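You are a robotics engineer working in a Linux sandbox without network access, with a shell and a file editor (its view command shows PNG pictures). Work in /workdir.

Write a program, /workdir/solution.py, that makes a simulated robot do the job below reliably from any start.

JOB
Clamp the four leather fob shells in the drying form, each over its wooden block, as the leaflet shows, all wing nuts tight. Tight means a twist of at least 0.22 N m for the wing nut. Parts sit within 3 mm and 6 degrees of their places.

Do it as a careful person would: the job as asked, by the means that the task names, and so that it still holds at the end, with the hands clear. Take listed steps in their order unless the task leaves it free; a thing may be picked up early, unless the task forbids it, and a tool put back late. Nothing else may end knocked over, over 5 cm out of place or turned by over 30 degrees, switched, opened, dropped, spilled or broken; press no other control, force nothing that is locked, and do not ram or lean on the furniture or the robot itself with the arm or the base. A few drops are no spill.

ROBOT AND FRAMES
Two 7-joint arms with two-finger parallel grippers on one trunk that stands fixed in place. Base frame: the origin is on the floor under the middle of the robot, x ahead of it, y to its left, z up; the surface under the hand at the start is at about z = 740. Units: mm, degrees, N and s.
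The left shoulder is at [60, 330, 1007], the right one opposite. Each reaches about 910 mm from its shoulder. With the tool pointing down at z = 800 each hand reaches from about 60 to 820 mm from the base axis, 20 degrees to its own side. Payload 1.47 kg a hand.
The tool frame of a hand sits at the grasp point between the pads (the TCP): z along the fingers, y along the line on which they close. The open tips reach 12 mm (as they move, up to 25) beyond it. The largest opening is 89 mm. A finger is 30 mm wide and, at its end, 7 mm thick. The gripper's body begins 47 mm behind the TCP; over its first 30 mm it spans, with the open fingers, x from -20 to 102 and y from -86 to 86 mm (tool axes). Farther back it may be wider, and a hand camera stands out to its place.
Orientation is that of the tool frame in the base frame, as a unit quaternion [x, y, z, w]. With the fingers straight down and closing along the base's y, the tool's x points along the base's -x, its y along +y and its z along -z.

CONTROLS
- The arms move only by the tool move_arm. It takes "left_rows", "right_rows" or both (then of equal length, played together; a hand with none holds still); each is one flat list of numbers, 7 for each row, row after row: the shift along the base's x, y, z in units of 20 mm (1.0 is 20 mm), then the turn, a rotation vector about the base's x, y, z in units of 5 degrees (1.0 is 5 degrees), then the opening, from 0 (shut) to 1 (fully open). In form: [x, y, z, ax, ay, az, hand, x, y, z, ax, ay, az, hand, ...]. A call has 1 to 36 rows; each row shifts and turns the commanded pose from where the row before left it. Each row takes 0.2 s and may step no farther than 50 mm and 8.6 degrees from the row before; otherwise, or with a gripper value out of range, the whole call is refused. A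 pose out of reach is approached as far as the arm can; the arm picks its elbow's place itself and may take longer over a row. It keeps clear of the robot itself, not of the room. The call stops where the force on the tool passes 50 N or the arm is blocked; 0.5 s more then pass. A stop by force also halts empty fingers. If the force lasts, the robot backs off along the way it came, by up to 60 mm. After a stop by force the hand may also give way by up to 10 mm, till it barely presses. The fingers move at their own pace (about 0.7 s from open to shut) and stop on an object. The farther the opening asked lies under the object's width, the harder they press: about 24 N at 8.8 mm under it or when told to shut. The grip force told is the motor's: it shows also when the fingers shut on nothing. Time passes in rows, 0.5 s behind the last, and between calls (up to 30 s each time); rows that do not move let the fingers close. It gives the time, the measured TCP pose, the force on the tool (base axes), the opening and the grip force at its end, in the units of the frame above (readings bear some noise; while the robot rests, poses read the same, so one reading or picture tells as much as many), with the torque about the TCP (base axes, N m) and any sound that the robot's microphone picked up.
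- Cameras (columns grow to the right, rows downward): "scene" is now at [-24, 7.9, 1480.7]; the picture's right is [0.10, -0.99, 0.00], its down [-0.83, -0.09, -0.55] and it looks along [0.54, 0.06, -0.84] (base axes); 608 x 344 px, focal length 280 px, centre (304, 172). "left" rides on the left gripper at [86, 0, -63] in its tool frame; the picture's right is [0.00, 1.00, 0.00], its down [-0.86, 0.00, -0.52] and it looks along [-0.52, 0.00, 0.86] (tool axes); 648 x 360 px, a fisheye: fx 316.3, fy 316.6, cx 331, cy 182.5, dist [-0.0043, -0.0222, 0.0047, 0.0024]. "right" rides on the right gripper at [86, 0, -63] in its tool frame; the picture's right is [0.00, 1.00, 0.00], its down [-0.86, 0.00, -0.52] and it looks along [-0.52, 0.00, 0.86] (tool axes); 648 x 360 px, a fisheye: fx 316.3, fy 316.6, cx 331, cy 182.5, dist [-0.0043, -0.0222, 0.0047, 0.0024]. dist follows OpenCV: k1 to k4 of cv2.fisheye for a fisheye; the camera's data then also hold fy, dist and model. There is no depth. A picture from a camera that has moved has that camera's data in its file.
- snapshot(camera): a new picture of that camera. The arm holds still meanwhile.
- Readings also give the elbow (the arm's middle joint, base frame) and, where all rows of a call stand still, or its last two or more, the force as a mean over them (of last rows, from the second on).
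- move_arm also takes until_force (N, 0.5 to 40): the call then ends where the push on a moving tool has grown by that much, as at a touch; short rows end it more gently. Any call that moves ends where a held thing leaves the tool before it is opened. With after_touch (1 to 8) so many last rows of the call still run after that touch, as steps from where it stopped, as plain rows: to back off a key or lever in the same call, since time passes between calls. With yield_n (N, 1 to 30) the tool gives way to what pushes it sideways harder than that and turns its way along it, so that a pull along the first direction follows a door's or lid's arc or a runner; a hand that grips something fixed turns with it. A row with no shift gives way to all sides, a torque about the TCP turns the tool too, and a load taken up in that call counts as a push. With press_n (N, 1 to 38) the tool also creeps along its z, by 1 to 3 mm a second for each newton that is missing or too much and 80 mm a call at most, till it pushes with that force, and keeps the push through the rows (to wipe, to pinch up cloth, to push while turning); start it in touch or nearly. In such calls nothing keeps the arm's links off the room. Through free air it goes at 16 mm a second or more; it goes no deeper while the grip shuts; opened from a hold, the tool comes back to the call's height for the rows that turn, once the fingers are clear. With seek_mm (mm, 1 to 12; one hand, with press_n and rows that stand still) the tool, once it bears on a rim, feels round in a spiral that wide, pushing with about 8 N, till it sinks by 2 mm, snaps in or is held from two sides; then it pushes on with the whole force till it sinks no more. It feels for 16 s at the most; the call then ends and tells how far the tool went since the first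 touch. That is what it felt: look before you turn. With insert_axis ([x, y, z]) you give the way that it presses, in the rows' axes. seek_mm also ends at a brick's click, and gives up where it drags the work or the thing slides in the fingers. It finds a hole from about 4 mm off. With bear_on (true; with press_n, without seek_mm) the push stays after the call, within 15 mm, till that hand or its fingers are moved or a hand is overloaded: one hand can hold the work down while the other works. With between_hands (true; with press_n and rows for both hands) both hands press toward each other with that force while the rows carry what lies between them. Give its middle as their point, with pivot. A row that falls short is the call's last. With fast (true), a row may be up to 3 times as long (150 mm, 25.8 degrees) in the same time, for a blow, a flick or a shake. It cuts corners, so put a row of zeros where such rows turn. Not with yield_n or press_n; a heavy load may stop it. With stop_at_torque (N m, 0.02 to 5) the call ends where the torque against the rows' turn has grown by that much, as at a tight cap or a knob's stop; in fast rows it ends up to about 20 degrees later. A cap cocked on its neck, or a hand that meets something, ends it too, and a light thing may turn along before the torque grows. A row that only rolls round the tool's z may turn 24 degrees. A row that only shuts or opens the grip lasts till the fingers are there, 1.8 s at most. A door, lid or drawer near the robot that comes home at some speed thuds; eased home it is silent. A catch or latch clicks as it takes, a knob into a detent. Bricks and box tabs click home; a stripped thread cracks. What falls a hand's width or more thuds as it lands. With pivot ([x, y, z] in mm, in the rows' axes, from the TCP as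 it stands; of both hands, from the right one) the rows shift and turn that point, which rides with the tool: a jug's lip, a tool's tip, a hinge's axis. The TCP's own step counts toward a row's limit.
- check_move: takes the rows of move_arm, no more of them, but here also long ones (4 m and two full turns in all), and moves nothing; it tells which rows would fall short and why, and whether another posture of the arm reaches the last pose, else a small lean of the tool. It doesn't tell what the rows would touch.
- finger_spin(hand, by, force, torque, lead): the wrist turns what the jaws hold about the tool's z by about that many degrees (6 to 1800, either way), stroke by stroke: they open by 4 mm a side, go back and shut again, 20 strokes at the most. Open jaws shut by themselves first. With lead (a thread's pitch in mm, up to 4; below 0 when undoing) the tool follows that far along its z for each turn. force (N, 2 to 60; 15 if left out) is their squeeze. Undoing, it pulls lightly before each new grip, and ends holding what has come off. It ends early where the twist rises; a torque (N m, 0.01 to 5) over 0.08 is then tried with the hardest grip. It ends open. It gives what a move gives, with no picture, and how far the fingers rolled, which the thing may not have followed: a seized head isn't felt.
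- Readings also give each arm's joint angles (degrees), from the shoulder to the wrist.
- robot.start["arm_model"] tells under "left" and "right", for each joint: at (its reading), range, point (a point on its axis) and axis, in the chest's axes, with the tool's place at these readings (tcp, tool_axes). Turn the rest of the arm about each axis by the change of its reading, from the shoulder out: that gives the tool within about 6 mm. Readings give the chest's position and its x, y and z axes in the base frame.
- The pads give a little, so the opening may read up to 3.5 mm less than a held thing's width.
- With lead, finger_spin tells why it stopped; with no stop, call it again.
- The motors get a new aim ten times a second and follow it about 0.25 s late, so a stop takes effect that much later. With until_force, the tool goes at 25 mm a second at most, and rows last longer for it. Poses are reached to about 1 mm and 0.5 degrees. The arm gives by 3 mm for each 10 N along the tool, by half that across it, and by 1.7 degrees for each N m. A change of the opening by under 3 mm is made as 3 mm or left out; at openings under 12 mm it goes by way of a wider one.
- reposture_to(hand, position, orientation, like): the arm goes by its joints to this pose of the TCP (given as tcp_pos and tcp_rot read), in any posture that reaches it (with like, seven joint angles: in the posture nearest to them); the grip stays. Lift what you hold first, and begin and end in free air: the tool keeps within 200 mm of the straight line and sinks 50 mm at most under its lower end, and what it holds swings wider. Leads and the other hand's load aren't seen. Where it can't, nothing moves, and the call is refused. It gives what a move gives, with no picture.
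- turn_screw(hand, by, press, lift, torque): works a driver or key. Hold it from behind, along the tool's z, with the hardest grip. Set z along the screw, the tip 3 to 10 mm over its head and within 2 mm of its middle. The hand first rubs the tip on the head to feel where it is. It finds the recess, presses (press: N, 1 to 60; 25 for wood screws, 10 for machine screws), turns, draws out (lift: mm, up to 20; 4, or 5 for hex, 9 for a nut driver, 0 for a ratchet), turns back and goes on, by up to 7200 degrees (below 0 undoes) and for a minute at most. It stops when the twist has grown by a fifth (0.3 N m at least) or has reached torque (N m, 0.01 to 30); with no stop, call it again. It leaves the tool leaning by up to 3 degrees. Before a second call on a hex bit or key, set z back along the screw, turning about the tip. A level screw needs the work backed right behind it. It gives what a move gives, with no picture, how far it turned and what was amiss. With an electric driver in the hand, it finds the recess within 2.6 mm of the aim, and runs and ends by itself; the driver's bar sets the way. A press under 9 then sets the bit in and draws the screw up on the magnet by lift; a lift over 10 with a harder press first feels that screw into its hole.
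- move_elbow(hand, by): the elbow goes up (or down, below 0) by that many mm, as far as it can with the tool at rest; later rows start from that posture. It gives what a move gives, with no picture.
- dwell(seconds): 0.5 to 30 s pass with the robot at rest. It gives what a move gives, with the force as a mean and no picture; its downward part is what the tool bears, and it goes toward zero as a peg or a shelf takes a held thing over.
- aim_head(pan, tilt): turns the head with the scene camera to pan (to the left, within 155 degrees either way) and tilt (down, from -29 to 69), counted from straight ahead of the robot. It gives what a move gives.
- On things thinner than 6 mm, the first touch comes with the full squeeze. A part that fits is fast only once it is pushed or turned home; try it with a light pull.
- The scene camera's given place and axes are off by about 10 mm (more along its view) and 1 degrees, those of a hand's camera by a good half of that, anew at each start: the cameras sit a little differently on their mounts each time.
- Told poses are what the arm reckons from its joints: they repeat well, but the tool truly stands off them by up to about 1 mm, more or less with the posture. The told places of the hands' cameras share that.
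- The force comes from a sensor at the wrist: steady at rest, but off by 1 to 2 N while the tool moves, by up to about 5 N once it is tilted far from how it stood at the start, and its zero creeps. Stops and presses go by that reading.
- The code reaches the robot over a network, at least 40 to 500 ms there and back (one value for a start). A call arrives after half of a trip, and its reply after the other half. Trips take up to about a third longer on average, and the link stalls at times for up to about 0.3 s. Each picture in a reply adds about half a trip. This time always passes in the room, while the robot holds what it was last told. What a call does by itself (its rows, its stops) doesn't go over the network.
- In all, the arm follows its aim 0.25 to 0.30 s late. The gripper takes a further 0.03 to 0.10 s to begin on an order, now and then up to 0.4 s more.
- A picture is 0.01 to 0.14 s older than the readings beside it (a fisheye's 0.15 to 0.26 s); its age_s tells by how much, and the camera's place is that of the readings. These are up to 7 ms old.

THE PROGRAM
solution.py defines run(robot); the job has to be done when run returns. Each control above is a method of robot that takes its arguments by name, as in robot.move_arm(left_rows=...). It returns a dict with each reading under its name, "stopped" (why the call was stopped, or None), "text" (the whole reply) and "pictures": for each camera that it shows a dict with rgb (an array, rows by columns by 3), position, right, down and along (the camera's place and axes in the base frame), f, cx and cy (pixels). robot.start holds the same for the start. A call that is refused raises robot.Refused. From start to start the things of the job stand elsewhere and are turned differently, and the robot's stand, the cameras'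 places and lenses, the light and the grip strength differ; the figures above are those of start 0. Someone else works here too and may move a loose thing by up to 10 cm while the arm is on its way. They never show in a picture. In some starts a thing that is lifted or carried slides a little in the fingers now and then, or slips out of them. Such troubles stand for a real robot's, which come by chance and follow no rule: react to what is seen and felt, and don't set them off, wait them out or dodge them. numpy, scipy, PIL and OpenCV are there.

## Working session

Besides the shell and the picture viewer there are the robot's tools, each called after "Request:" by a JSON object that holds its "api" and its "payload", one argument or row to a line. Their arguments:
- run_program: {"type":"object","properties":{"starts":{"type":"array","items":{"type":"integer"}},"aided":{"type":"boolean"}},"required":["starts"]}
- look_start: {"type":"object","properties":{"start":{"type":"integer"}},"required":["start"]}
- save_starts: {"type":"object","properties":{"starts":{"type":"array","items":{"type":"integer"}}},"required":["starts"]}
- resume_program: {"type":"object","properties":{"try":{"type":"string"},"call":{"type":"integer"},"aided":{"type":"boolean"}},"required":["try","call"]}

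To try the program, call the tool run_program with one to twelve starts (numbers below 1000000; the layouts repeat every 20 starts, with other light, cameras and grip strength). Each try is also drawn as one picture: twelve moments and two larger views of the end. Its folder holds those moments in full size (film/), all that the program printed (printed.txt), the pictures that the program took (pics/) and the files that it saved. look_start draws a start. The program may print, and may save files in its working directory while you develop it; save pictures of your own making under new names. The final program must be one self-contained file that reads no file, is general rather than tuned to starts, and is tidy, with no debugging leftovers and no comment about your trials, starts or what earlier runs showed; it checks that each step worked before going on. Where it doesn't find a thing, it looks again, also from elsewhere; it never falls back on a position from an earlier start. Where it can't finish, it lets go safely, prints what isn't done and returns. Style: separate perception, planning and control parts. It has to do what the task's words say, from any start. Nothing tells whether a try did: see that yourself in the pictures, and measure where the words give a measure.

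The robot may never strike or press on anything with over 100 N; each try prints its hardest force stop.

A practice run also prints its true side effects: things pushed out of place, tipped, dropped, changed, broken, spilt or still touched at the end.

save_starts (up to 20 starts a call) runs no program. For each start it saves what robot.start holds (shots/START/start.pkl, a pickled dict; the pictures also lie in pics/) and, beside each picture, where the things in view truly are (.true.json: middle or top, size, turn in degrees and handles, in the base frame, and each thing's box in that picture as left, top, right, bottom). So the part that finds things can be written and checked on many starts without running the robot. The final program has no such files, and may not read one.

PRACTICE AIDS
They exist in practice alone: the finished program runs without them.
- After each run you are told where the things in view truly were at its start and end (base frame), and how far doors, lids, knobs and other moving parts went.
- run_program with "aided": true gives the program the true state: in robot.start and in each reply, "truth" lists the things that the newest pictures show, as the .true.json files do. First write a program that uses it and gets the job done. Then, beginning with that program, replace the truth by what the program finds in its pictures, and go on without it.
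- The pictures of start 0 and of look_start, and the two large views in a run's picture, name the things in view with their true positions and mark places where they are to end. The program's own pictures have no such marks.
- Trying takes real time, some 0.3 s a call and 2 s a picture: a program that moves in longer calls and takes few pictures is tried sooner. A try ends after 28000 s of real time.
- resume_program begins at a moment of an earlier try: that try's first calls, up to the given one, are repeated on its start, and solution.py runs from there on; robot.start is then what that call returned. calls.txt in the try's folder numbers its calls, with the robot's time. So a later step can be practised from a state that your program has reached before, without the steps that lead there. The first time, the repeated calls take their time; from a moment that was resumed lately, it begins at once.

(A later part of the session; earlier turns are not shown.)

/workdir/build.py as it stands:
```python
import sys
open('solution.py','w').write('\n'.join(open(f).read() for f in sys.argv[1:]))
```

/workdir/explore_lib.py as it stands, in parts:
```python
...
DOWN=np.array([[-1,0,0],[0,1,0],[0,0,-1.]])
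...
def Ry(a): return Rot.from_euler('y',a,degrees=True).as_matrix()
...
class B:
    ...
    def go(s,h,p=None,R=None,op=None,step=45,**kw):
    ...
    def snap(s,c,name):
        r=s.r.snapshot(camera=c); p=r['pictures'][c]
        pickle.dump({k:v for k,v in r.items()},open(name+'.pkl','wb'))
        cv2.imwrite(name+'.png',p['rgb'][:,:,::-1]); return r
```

View /workdir/v/a.png

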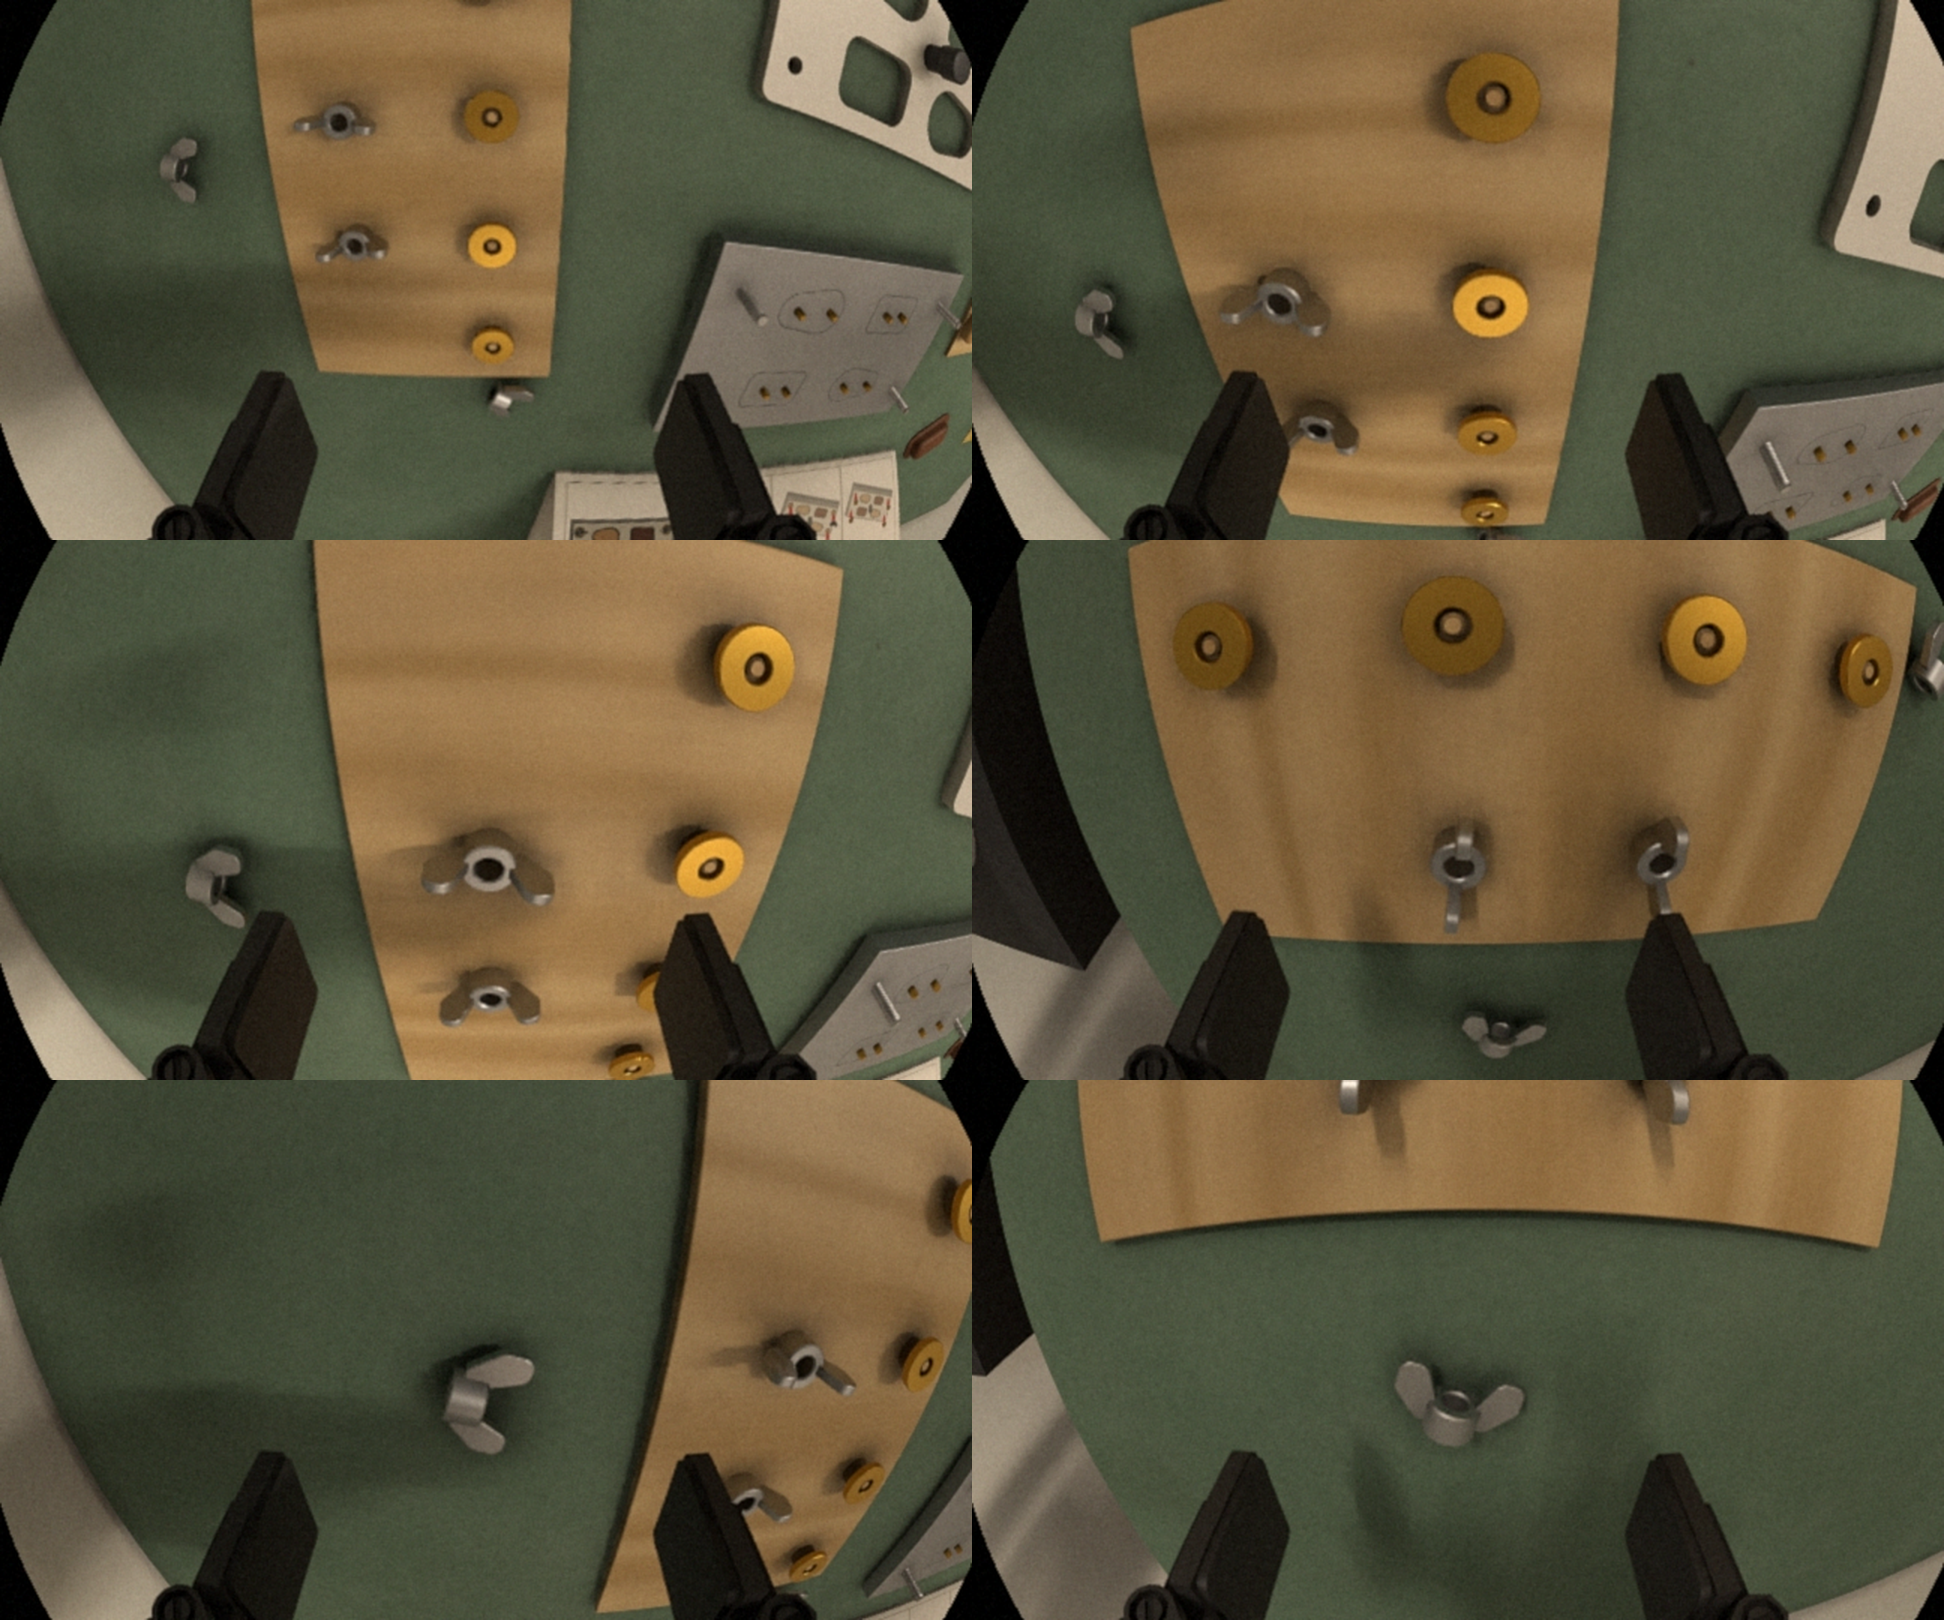

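View /workdir/v/b.png

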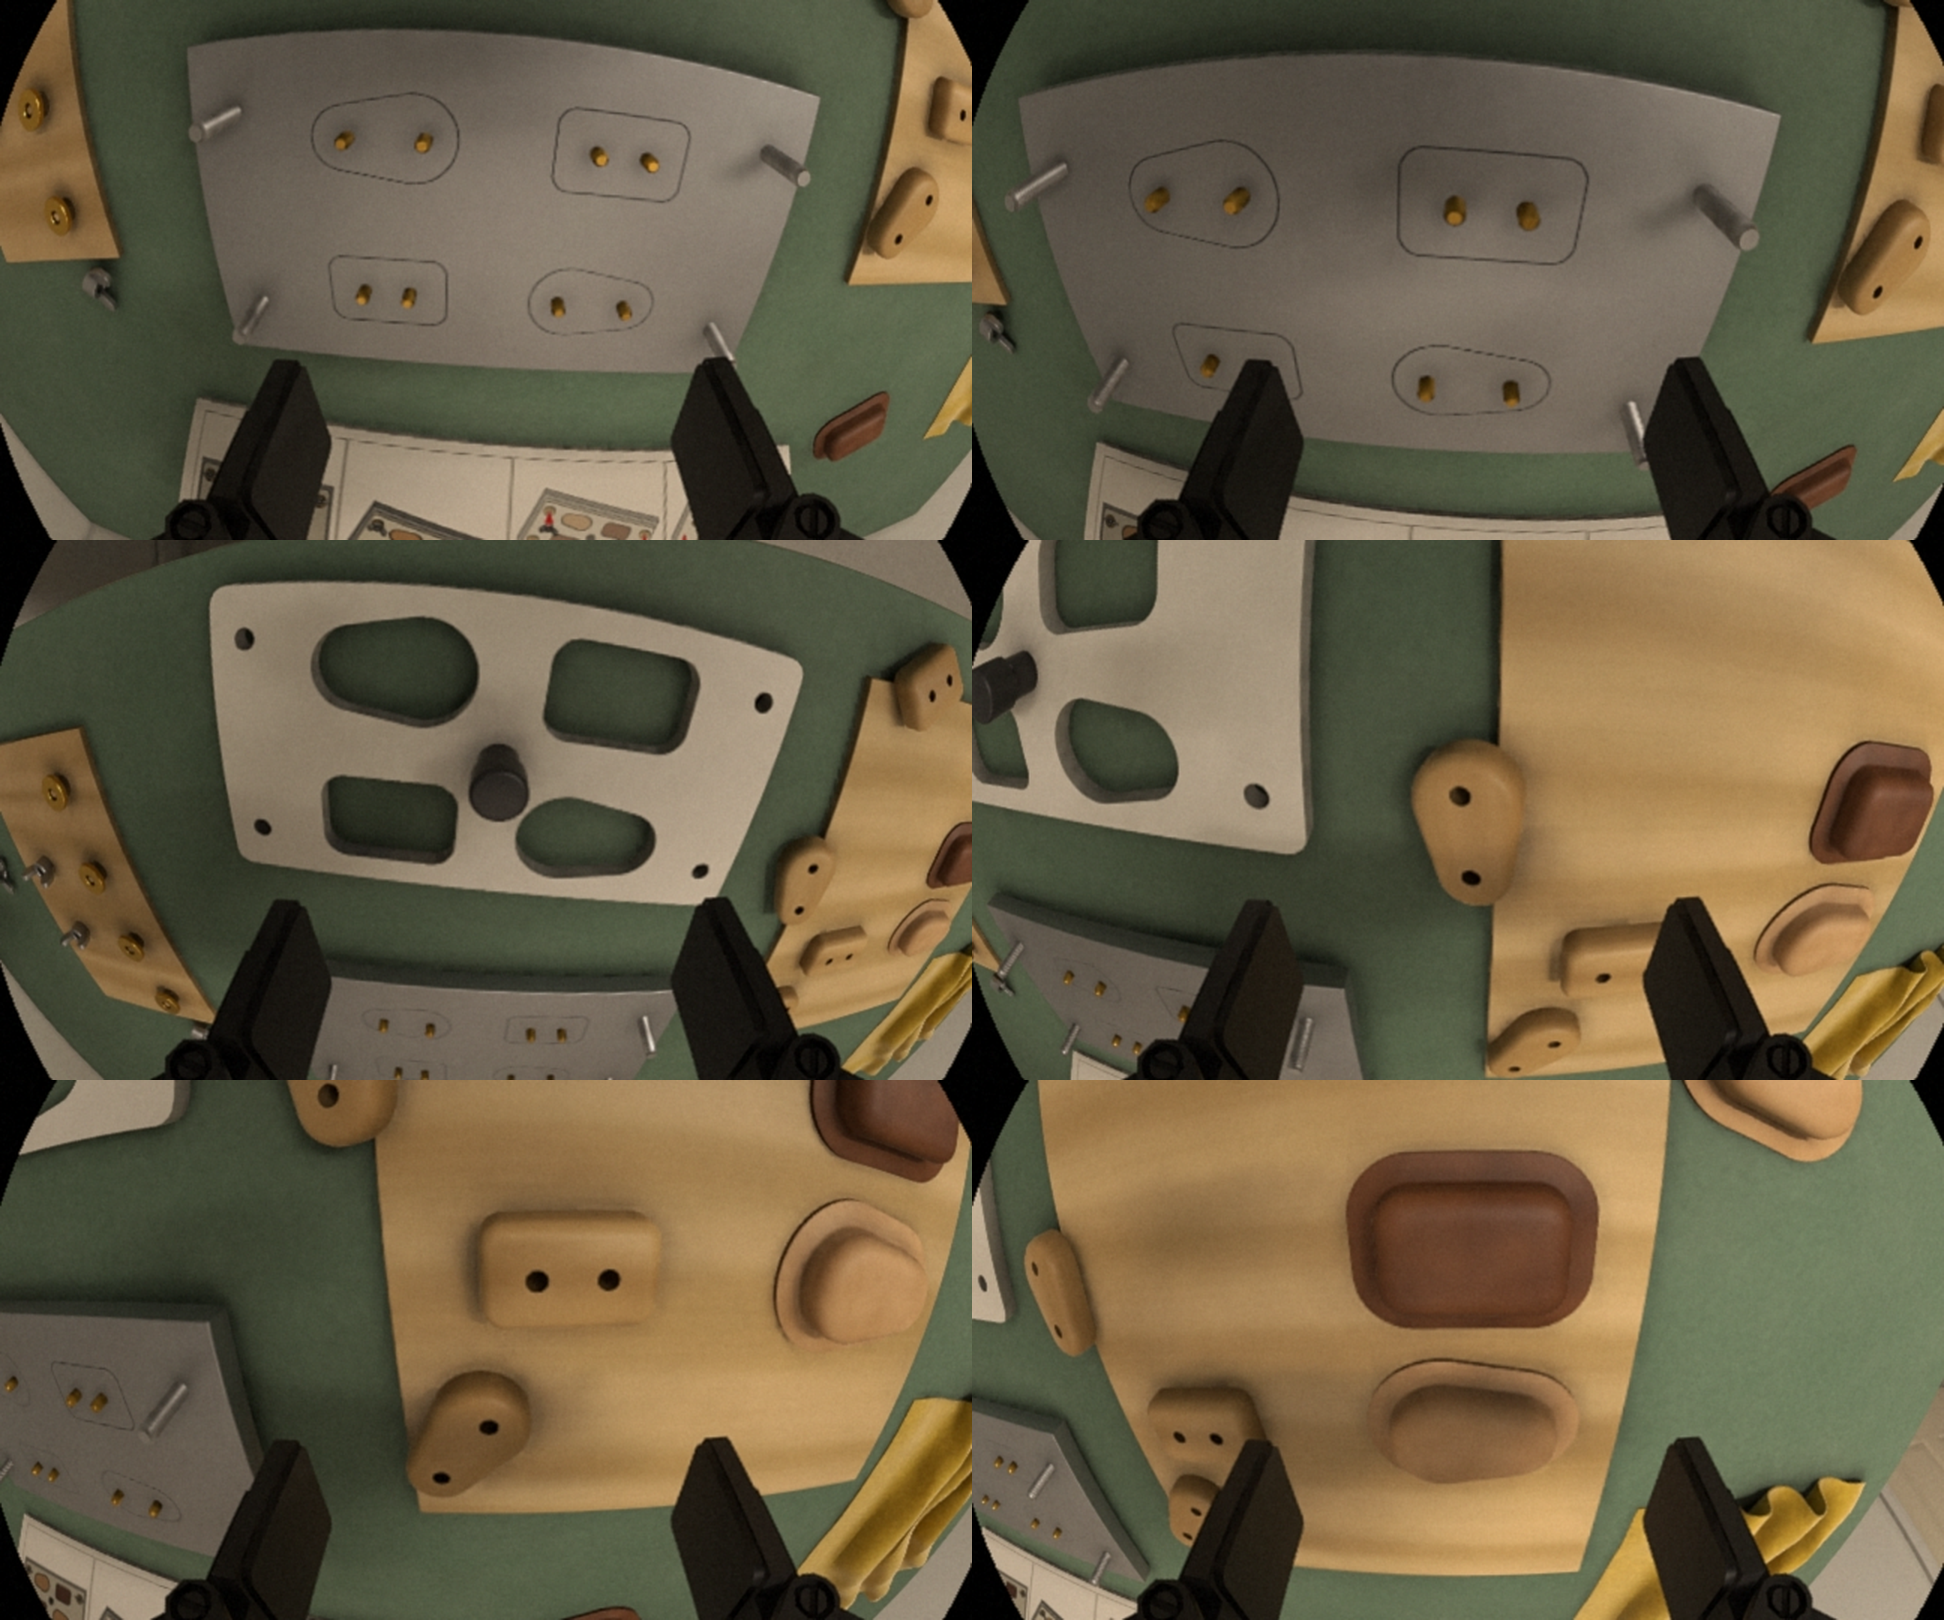

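View /workdir/v/c.png

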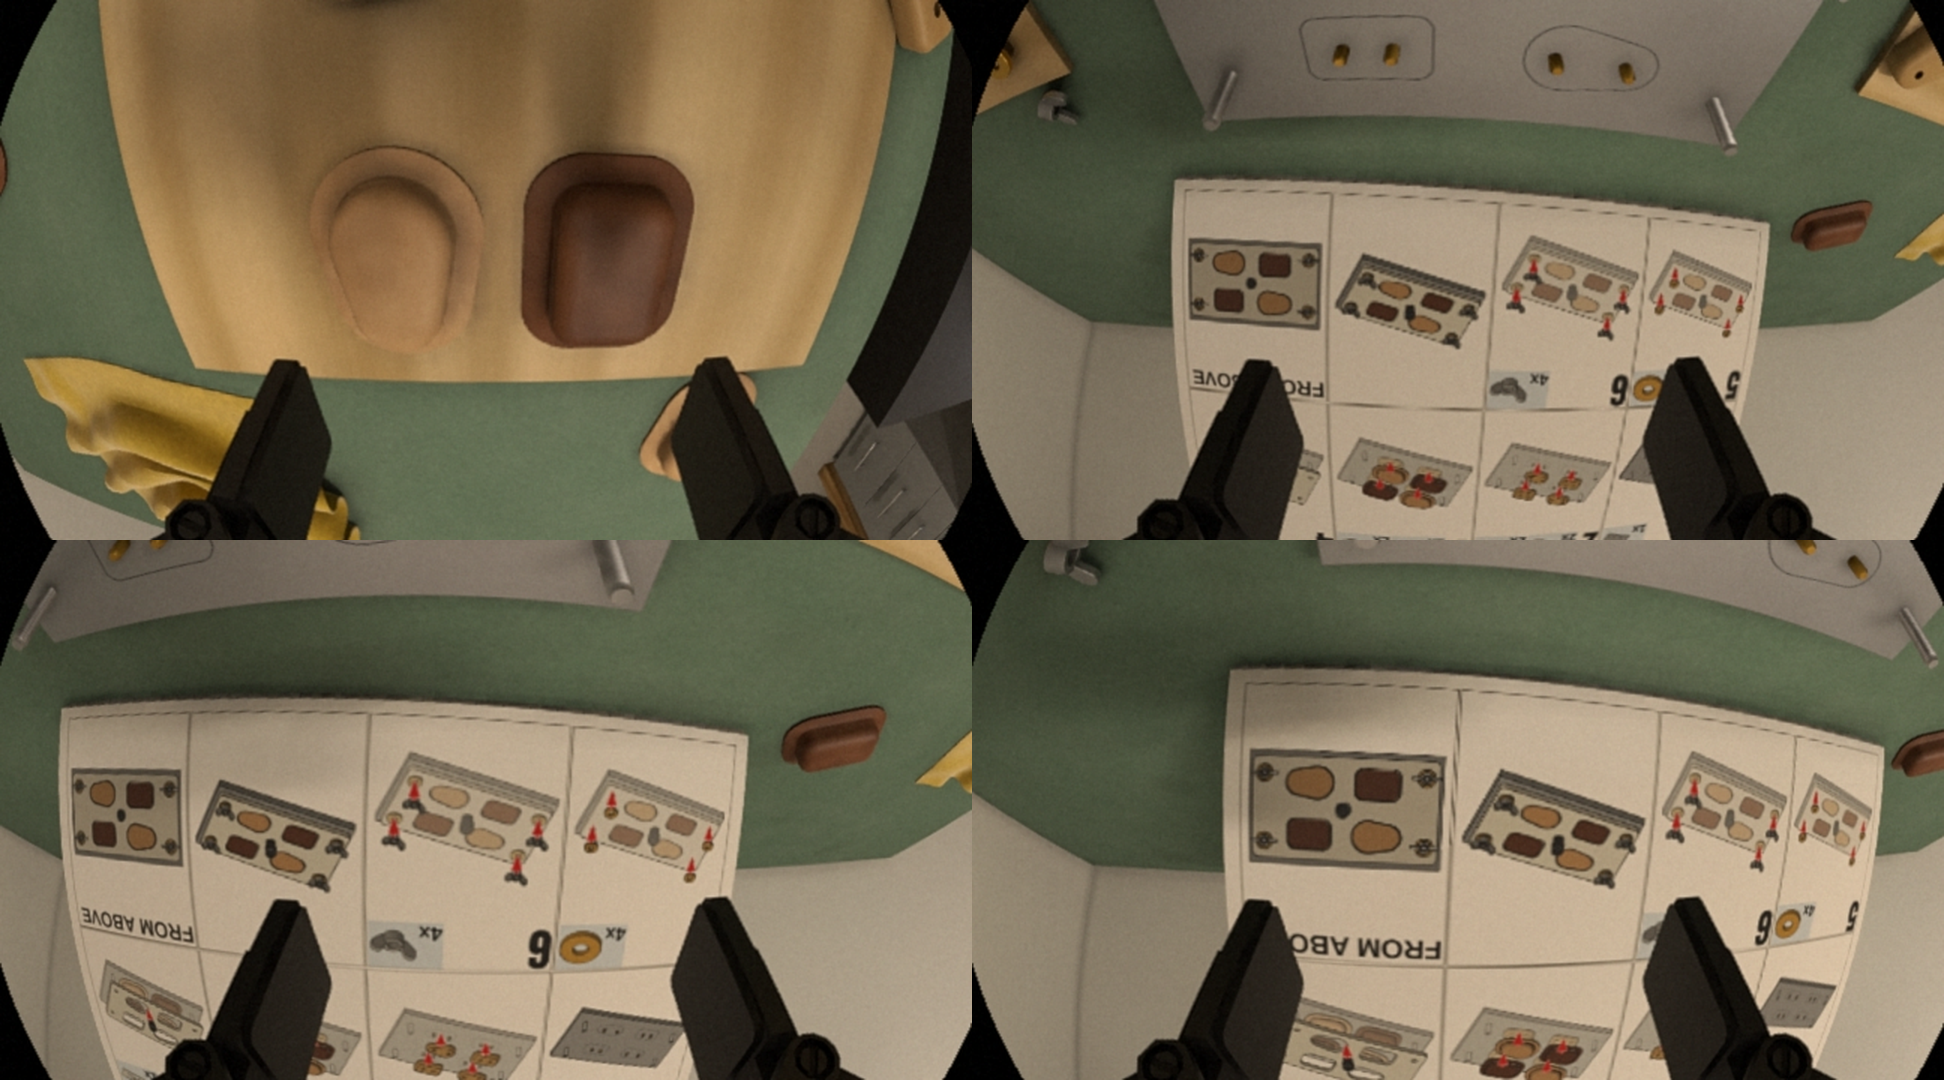

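```bash
cd /workdir; cat > kin_test.py <<'EOF'
import pickle, numpy as np
from scipy.spatial.transform import Rotation as Rot
for s in [0,1,5,13]:
    d=pickle.load(open(f'shots/{s}/start.pkl','rb'))
    m=d['arm_model']['left']; P=np.array(m['point']); A=np.array(m['axis'])
    print(s,'upper',np.linalg.norm(P[3]-P[1]),'fore',np.linalg.norm(P[5]-P[3]),'wrist',np.array(m['tcp'])-P[5], m['range'])
    for c in ['left','right','scene']:
        p=d['pictures'][c]
        if c!='scene':
            R=Rot.from_quat(d[c+'_tcp_rot']).as_matrix(); t=np.array(d[c+'_tcp_pos'])
            print('  ',c,(R.T@(p['position']-t)).round(1),(R.T@p['along']).round(4),(R.T@p['right']).round(4),p['f'],p['fy'],p['cx'],p['cy'],p['dist'],p['rgb'].shape)
        else: print('  ',c,p['f'],p['rgb'].shape)
import json
for s in range(20):
    T={}
    for c in ['scene','left','right']:
        for t in json.load(open(f'shots/{s}/pics/000_{c}.true.json'))['things']:
            T[(t['name'],tuple(t['centre']))]=t
    b=[t for t in T.values() if 'base' in t['name']][0]
    a=np.radians(b['yaw']); R=np.array([[np.cos(a),-np.sin(a)],[np.sin(a),np.cos(a)]]); c=np.array(b['centre'][:2])
    def dd(p): return '%3.0f/%3.0f'%(np.linalg.norm(p-[60,330]),np.linalg.norm(p-[60,-330]))
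    print(s,'studs',[dd(c+R@[i*110,j*40]) for i in(-1,1) for j in(-1,1)],'seats',[dd(c+R@[i*46,j*33]) for i in(-1,1) for j in(-1,1)],'mid',dd(c),'far part',max(np.linalg.norm(np.array(t['centre'][:2])-[60,330]) for t in T.values() if 'oval' in t['name'] or 'squ' in t['name']).round())
EOF
python3 kin_test.py
```

```text
0 upper 297.7039636954806 fore 351.1356005875793 wrist [  67.5  -34.6 -246.8] [[-175.0, 175.0], [-116.0, 118.0], [-175.0, 175.0], [-3.0, 181.0], [-175.0, 175.0], [-95.0, 178.0], [-175.0, 175.0]]
   left [ 86.4   0.4 -63.6] [-5.166e-01  5.000e-04  8.562e-01] [-1.e-04  1.e+00 -7.e-04] 316.3 316.6 331.0 182.5 [-0.0043 -0.0222  0.0047  0.0024] (360, 648, 3)
   right [ 86.8   0.7 -62.4] [-0.5166 -0.0009  0.8562] [-6.e-04  1.e+00  9.e-04] 316.3 316.6 331.0 182.5 [-0.0043 -0.0222  0.0047  0.0024] (360, 648, 3)
   scene 279.5 (344, 608, 3)
1 upper 297.6259901285504 fore 351.1069779995835 wrist [  65.8  -37.8 -246.8] [[-175.0, 175.0], [-116.0, 118.0], [-175.0, 175.0], [-3.0, 181.0], [-175.0, 175.0], [-95.0, 178.0], [-175.0, 175.0]]
   left [ 85.8   0.1 -63.3] [-0.5186 -0.001   0.855 ] [-7.e-04  1.e+00  8.e-04] 316.3 316.6 331.0 182.5 [-0.0043 -0.0222  0.0047  0.0024] (360, 648, 3)
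   right [ 85.    0.6 -62.4] [-5.178e-01 -4.000e-04  8.555e-01] [1.e-04 1.e+00 7.e-04] 316.3 316.6 331.0 182.5 [-0.0043 -0.0222  0.0047  0.0024] (360, 648, 3)
   scene 210.6 (344, 608, 3)
5 upper 297.6394295116156 fore 351.17887180182123 wrist [  57.1  -50.2 -246.8] [[-175.0, 175.0], [-116.0, 118.0], [-175.0, 175.0], [-3.0, 181.0], [-175.0, 175.0], [-95.0, 178.0], [-175.0, 175.0]]
   left [ 86.8   0.3 -63.6] [-5.154e-01  1.000e-04  8.569e-01] [1.e-03 1.e+00 4.e-04] 316.3 316.6 331.0 182.5 [-0.0043 -0.0222  0.0047  0.0024] (360, 648, 3)
   right [ 87.3   0.3 -63. ] [-0.5149 -0.0009  0.8573] [0.     1.     0.0011] 316.3 316.6 331.0 182.5 [-0.0043 -0.0222  0.0047  0.0024] (360, 648, 3)
   scene 227.3 (344, 608, 3)
13 upper 297.6584787974299 fore 351.1458101700774 wrist [  51.5   55.3 -246.9] [[-175.0, 175.0], [-116.0, 118.0], [-175.0, 175.0], [-3.0, 181.0], [-175.0, 175.0], [-95.0, 178.0], [-175.0, 175.0]]
   left [ 86.6   0.3 -63.7] [-0.5174  0.0026  0.8557] [ 0.0021  1.     -0.0017] 316.3 316.6 331.0 182.5 [-0.0043 -0.0222  0.0047  0.0024] (360, 648, 3)
   right [ 87.2   0.3 -62.2] [-0.5181  0.0021  0.8553] [ 0.0022  1.     -0.0011] 316.3 316.6 331.0 182.5 [-0.0043 -0.0222  0.0047  0.0024] (360, 648, 3)
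   scene 226.9 (344, 608, 3)
0 studs ['523/605', '596/663', '647/471', '708/543'] seats ['559/566', '617/617', '611/509', '664/566'] mid 611/563 far part 667.0
1 studs ['496/500', '555/565', '670/404', '715/482'] seats ['548/469', '593/527', '620/429', '660/491'] mid 604/477 far part 524.0
2 studs ['413/592', '481/650', '566/460', '618/533'] seats ['457/553', '509/604', '521/498', '568/554'] mid 512/551 far part 469.0
3 studs ['516/693', '592/752', '627/562', '691/634'] seats ['548/655', '608/707', '594/600', '650/657'] mid 598/653 far part 660.0
4 studs ['549/765', '628/820', '619/615', '690/681'] seats ['568/723', '632/770', '598/660', '659/712'] mid 613/715 far part 668.0
5 studs ['638/729', '716/790', '726/602', '795/674'] seats ['664/693', '726/745', '700/640', '760/697'] mid 711/692 far part 669.0
6 studs ['437/645', '511/702', '565/504', '624/575'] seats ['473/605', '531/654', '527/546', '579/600'] mid 526/600 far part 564.0
7 studs ['529/700', '607/755', '620/552', '688/620'] seats ['555/658', '617/706', '592/596', '651/649'] mid 602/651 far part 704.0
8 studs ['526/721', '605/772', '602/563', '672/627'] seats ['547/676', '611/721', '579/610', '639/660'] mid 592/666 far part 578.0
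9 studs ['459/663', '532/723', '590/536', '648/609'] seats ['497/626', '554/679', '551/573', '603/631'] mid 549/626 far part 586.0
10 studs ['568/623', '638/690', '709/527', '766/604'] seats ['610/594', '664/652', '668/554', '718/616'] mid 664/602 far part 596.0
11 studs ['416/617', '492/665', '535/452', '595/515'] seats ['449/570', '508/612', '498/500', '552/549'] mid 500/556 far part 616.0
12 studs ['532/547', '603/606', '672/422', '729/497'] seats ['573/509', '628/562', '632/457', '682/515'] mid 627/509 far part 648.0
13 studs ['420/632', '497/679', '529/463', '592/525'] seats ['450/583', '510/625', '496/513', '551/560'] mid 500/569 far part 537.0
14 studs ['530/741', '609/798', '618/599', '686/668'] seats ['555/701', '618/750', '592/641', '651/695'] mid 602/696 far part 642.0
15 studs ['518/617', '594/672', '632/473', '695/543'] seats ['551/575', '610/624', '599/515', '654/569'] mid 602/569 far part 538.0
16 studs ['449/671', '526/722', '553/514', '617/579'] seats ['477/626', '538/671', '521/560', '577/611'] mid 527/616 far part 498.0
17 studs ['453/676', '529/730', '564/529', '627/597'] seats ['484/633', '544/682', '531/572', '586/625'] mid 535/627 far part 488.0
18 studs ['487/613', '558/673', '626/489', '683/563'] seats ['528/577', '583/630', '586/525', '636/583'] mid 581/577 far part 604.0
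19 studs ['509/701', '585/760', '615/567', '680/638'] seats ['539/663', '600/714', '584/606', '640/662'] mid 589/660 far part 638.0
```

```bash
cd /workdir; cat > dev.py <<'EOF'
import numpy as np, cv2, pickle
from scipy.spatial.transform import Rotation as Rot
def Rz(a): return Rot.from_euler('z',a,degrees=True).as_matrix()
class Cam:
    def __init__(s,p,corr=np.zeros(6)):
        s.rgb=p['rgb']; s.R0=np.column_stack([p['right'],p['down'],p['along']]); s.t0=np.array(p['position'],float)
        u,_,v=np.linalg.svd(s.R0); s.R0=u@v
        s.f=np.array([p['f'],p.get('fy',p['f'])]); s.c=np.array([p['cx'],p['cy']]); s.k=p.get('dist'); s.set(corr)
    def set(s,corr):
        s.R=s.R0@Rot.from_rotvec(np.radians(corr[3:])).as_matrix(); s.t=s.t0+s.R0@corr[:3]; return s
    def proj(s,P):
        Q=(np.asarray(P,float)-s.t)@s.R
        r=np.hypot(Q[...,0],Q[...,1])+1e-9; th=np.arctan2(r,Q[...,2]); k=s.k; t2=th*th
        d=th*(1+t2*(k[0]+t2*(k[1]+t2*(k[2]+t2*k[3]))))
        return Q[...,:2]*(d/r)[...,None]*s.f+s.c
    def ray(s,uv):
        m=(np.asarray(uv,float)-s.c)/s.f; d=np.linalg.norm(m,axis=-1)+1e-12; th=d.copy(); k=s.k
        for _ in range(10):
            t2=th*th; th=d/(1+t2*(k[0]+t2*(k[1]+t2*(k[2]+t2*k[3]))))
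        return np.concatenate([m*(np.sin(th)/d)[...,None],np.cos(th)[...,None]],-1)@s.R.T
    def plane(s,uv,z):
        r=s.ray(uv); return s.t+r*((z-s.t[2])/r[...,2])[...,None]
    def ortho(s,c,yaw,w,h,res):
        x=(np.arange(int(w/res)+1)*res-w/2); y=(h/2-np.arange(int(h/res)+1)*res)
        X,Y=np.meshgrid(x,y); P=np.stack([X,Y,0*X],-1)@Rz(yaw).T+c
        uv=s.proj(P).astype(np.float32)
        return cv2.remap(s.rgb,uv[...,0],uv[...,1],cv2.INTER_CUBIC)
def load(f):
    d=pickle.load(open(f,'rb')); return list(d['pictures'].values())[0],d.get('truth')
def save(n,im): cv2.imwrite('/workdir/v/'+n+'.png',np.ascontiguousarray(im[...,::-1]) if im.ndim==3 else im)
EOF
cat > e2.py <<'EOF'
def look(b,h,name,target,dist,yaw,tilt=0):
    R=Rz(yaw)@Ry(tilt)@DOWN
    al=R@np.array([-.5166,0,.8562]); cam=np.array(target)-al*dist
    p=cam-R@np.array([86,0,-63.])
    b.go(h,p,R); robot=b.r; robot.dwell(seconds=0.5); b.snap(h,name)
def run(robot):
    b=B(robot)
    b.go('right',[400,-400,1000],DOWN)
    k=0
    for tg in ([544,-43,752],[330,-26,750]):
        for yaw,tilt,dist in [(0,0,230),(0,25,200),(0,-15,230),(45,10,220),(90,10,230),(140,10,230),(180,20,210),(180,0,230)]:
            if tg[0]>500 and yaw>130: tilt=30
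            look(b,'left',f'c_{k:02d}',tg,dist,yaw,tilt); k+=1
        b.go('left',[430,0,950],Rz(90)@DOWN)
    for name,tg in (('sq',[466,210,753]),('ov',[531,177,753]),('ovs',[325,430,748]),('sqs',[393,325,755])):
        for j,(yaw,tilt,dist) in enumerate([(20,0,150),(20,28,140),(60,-15,170),(110,5,150),(190,5,150)]):
            look(b,'left',f'd_{name}{j}',tg,dist,yaw,tilt)
        b.go('left',[430,250,900],Rz(90)@DOWN)
    b.go('left',[400,400,950],Rz(60)@DOWN)
    for name,tg in (('nut',[398,-360,757]),('wash',[398,-290,756]),('lie',[415,-462,748])):
        for j,(yaw,tilt,dist) in enumerate([(0,0,150),(0,28,140),(-45,-20,165),(-100,0,150),(-100,-20,165),(-180,5,150)]):
            look(b,'right',f'd_{name}{j}',tg,dist,yaw,tilt)
        b.go('right',[400,-350,900],Rz(-90)@DOWN)
    for j,o in enumerate([1,.75,.5,.35,.2,0]):
        b.go('right',op=o); b.go('right'); b.snap('right',f'f_{j}')
EOF
python3 build.py explore_lib.py e2.py
```

```text
(no output)
```

Request:
{"api": "run_program", "payload": {
  "starts": [0],
  "aided": true
}}

```text
start 0: the program ran to its end; ended at 263 s after 191 calls; force stops 0; side effects: none; picture: runs/003_start0/film.png
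truly, at the start (base frame, mm): drying form base middle [544.0, -43.0, 762.0], turned -95.0 degrees; oval form block middle [400.0, 147.0, 751.0], turned 6.0 degrees; square form block middle [275.0, 201.0, 752.0], turned 122.0 degrees; square form block middle [466.0, 210.0, 753.0], turned -88.0 degrees; oval form block middle [531.0, 177.0, 753.0], turned -36.0 degrees; oval leather shell middle [466.0, 325.0, 755.0], turned 90.0 degrees; square leather shell middle [722.0, 248.0, 749.0], turned 117.0 degrees; square leather shell middle [393.0, 325.0, 755.0], turned -90.0 degrees; oval leather shell middle [325.0, 430.0, 749.0], turned -92.0 degrees; clamp frame middle [330.0, -26.0, 759.0], turned -97.0 degrees; brass washer middle [334.0, -290.0, 756.0], turned 90.0 degrees; brass washer middle [398.0, -290.0, 756.0], turned 90.0 degrees; brass washer middle [462.0, -290.0, 756.0], turned 90.0 degrees; brass washer middle [526.0, -290.0, 756.0], turned 90.0 degrees; wing nut middle [415.0, -462.0, 748.0], turned 164.0 degrees; wing nut middle [398.0, -360.0, 757.0], turned 82.0 degrees
truly, at the end (base frame, mm): drying form base middle [544.0, -43.0, 762.0], turned -95.0 degrees; oval form block middle [400.0, 147.0, 751.0], turned 6.0 degrees; square form block middle [275.0, 201.0, 752.0], turned 122.0 degrees; square form block middle [466.0, 210.0, 753.0], turned -88.0 degrees; oval form block middle [531.0, 177.0, 753.0], turned -36.0 degrees; oval leather shell middle [466.0, 325.0, 755.0], turned 90.0 degrees; square leather shell middle [722.0, 248.0, 749.0], turned 117.0 degrees; square leather shell middle [393.0, 325.0, 755.0], turned -90.0 degrees; oval leather shell middle [325.0, 430.0, 749.0], turned -92.0 degrees; clamp frame middle [330.0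, -26.0, 759.0], turned -97.0 degrees; brass washer middle [334.0, -290.0, 756.0], turned 90.0 degrees; brass washer middle [398.0, -290.0, 756.0], turned 90.0 degrees; brass washer middle [462.0, -290.0, 756.0], turned 90.0 degrees; brass washer middle [526.0, -290.0, 756.0], turned 90.0 degrees; wing nut middle [415.0, -462.0, 748.0], turned 164.0 degrees; wing nut middle [398.0, -360.0, 757.0], turned 82.0 degrees
6.1
go right [ 396.6 -443.6  821.8] err [0.1 0.8 0.4] [-0.  -0.3 -0.1] None [-0.1, -0.4, -0.1] 88.9 [55.3, -47.4, -76.1, 158.5, -84.7, 52.6, -90.4] [] 230.5
go right [ 413.5 -470.4  813.4] err [ 0.3  0.4 -0.1] [ 0.3  0.5 -0.2] None [0.0, -0.4, -0.2] 88.9 [68.3, -45.5, -89.4, 141.4, -57.6, 57.5, -59.8] [] 234.6
go right [ 419.5 -436.3  821.8] err [-0.8 -1.  -0.3] [-0.2 -0.3  0.1] None [-0.2, -0.4, -0.3] 88.9 [81.0, -29.4, -86.7, 143.3, -61.0, 60.5, -42.3] [] 237.9
go right [ 400.8 -462.   812.4] err [0.6 1.  0.5] [-0.1  0.2 -0. ] None [-0.1, -0.4, -0.3] 88.9 [56.8, -30.5, -83.5, 150.4, -48.3, 39.2, 13.0] [] 242.8
go right [ 400. -350.  900.] err [ 0.3 -0.5  0.7] [0.3 0.  0.3] None [-0.1, -0.4, 0.2] 88.9 [68.8, -51.0, -64.7, 144.8, -47.6, 71.0, -55.0] [] 247.7
go right [ 400.3 -350.5  900.7] err [0. 0. 0.] [ 0.1  0.1 -0.2] None [-0.2, -0.4, -0.2] 88.9 [68.8, -51.0, -64.7, 144.8, -47.6, 71.0, -54.9] [] 248.7
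go right [ 400.3 -350.5  900.7] err [0. 0. 0.] [0. 0. 0.] None [-0.2, -0.3, -0.1] 88.9 [68.8, -51.0, -64.7, 144.8, -47.6, 71.0, -54.9] [] 249.7
go right [ 400.3 -350.5  900.7] err [0. 0. 0.] [0. 0. 0.] None [-0.3, -0.5, -0.2] 66.8 [68.8, -51.0, -64.7, 144.8, -47.6, 71.0, -54.9] [] 251.3
go right [ 400.3 -350.5  900.7] err [0. 0. 0.] [0. 0. 0.] None [-0.2, -0.4, -0.1] 66.8 [68.8, -51.0, -64.7, 144.8, -47.6, 71.0, -54.9] [] 252.3
go right [ 400.3 -350.5  900.7] err [0. 0. 0.] [0. 0. 0.] None [-0.2, -0.4, -0.2] 44.7 [68.8, -51.0, -64.7, 144.8, -47.6, 71.0, -54.9] [] 254.0
go right [ 400.3 -350.5  900.7] err [0. 0. 0.] [0. 0. 0.] None [-0.1, -0.6, -0.1] 44.7 [68.8, -51.0, -64.7, 144.8, -47.6, 71.0, -54.9] [] 255.0
go right [ 400.3 -350.5  900.7] err [0. 0. 0.] [0. 0. 0.] None [-0.2, -0.5, 0.0] 30.7 [68.8, -51.0, -64.7, 144.8, -47.6, 71.0, -54.9] [] 256.7
go right [ 400.3 -350.5  900.7] err [0. 0. 0.] [0. 0. 0.] None [-0.1, -0.6, -0.2] 30.7 [68.8, -51.0, -64.7, 144.8, -47.6, 71.0, -54.9] [] 257.6
go right [ 400.3 -350.5  900.7] err [0. 0. 0.] [0. 0. 0.] None [-0.2, -0.5, -0.2] 17.9 [68.8, -51.0, -64.7, 144.8, -47.6, 71.0, -54.9] [] 259.1
go right [ 400.3 -350.5  900.7] err [0. 0. 0.] [0. 0. 0.] None [-0.3, -0.7, -0.2] 17.9 [68.8, -51.0, -64.7, 144.8, -47.6, 71.0, -54.9] [] 260.1
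go right [ 400.3 -350.5  900.7] err [0. 0. 0.] [0. 0. 0.] None [-0.3, -0.5, -0.2] 0.0 [68.8, -51.0, -64.7, 144.8, -47.6, 71.0, -54.9] [] 261.7
go right [ 400.3 -350.5  900.7] err [0. 0. 0.] [0. 0. 0.] None [-0.1, -0.5, -0.3] 0.0 [68.8, -51.0, -64.7, 144.8, -47.6, 71.0, -54.9] [] 262.8
```

```bash
cd /workdir; grep -v None runs/003_start0/printed.txt | cut -c1-250; cat > t1.py <<'EOF'
from dev import *
D='runs/003_start0/'
p,t=load(D+'c_01.pkl'); a=Cam(p).ortho([544,-43,752],-95,280,170,0.25)
p,t=load(D+'c_09.pkl'); b=Cam(p).ortho([330,-26,748],-97,280,170,0.25)
im=np.vstack([a,b]); save('a',im)
EOF
python3 t1.py
```

```text
go right [ 423.5 -462.   813.4] err [-3.1 12.   7.8] [-1.1 -0.2 -4.2] stopped in row 12 (right hand): the arm was blocked (forearm on something outside); the commanded pose is now the measured one [-0.1, -0.5, -0.2] 88.9 [71.3, -59.2, -85.3, 141.1, -
```

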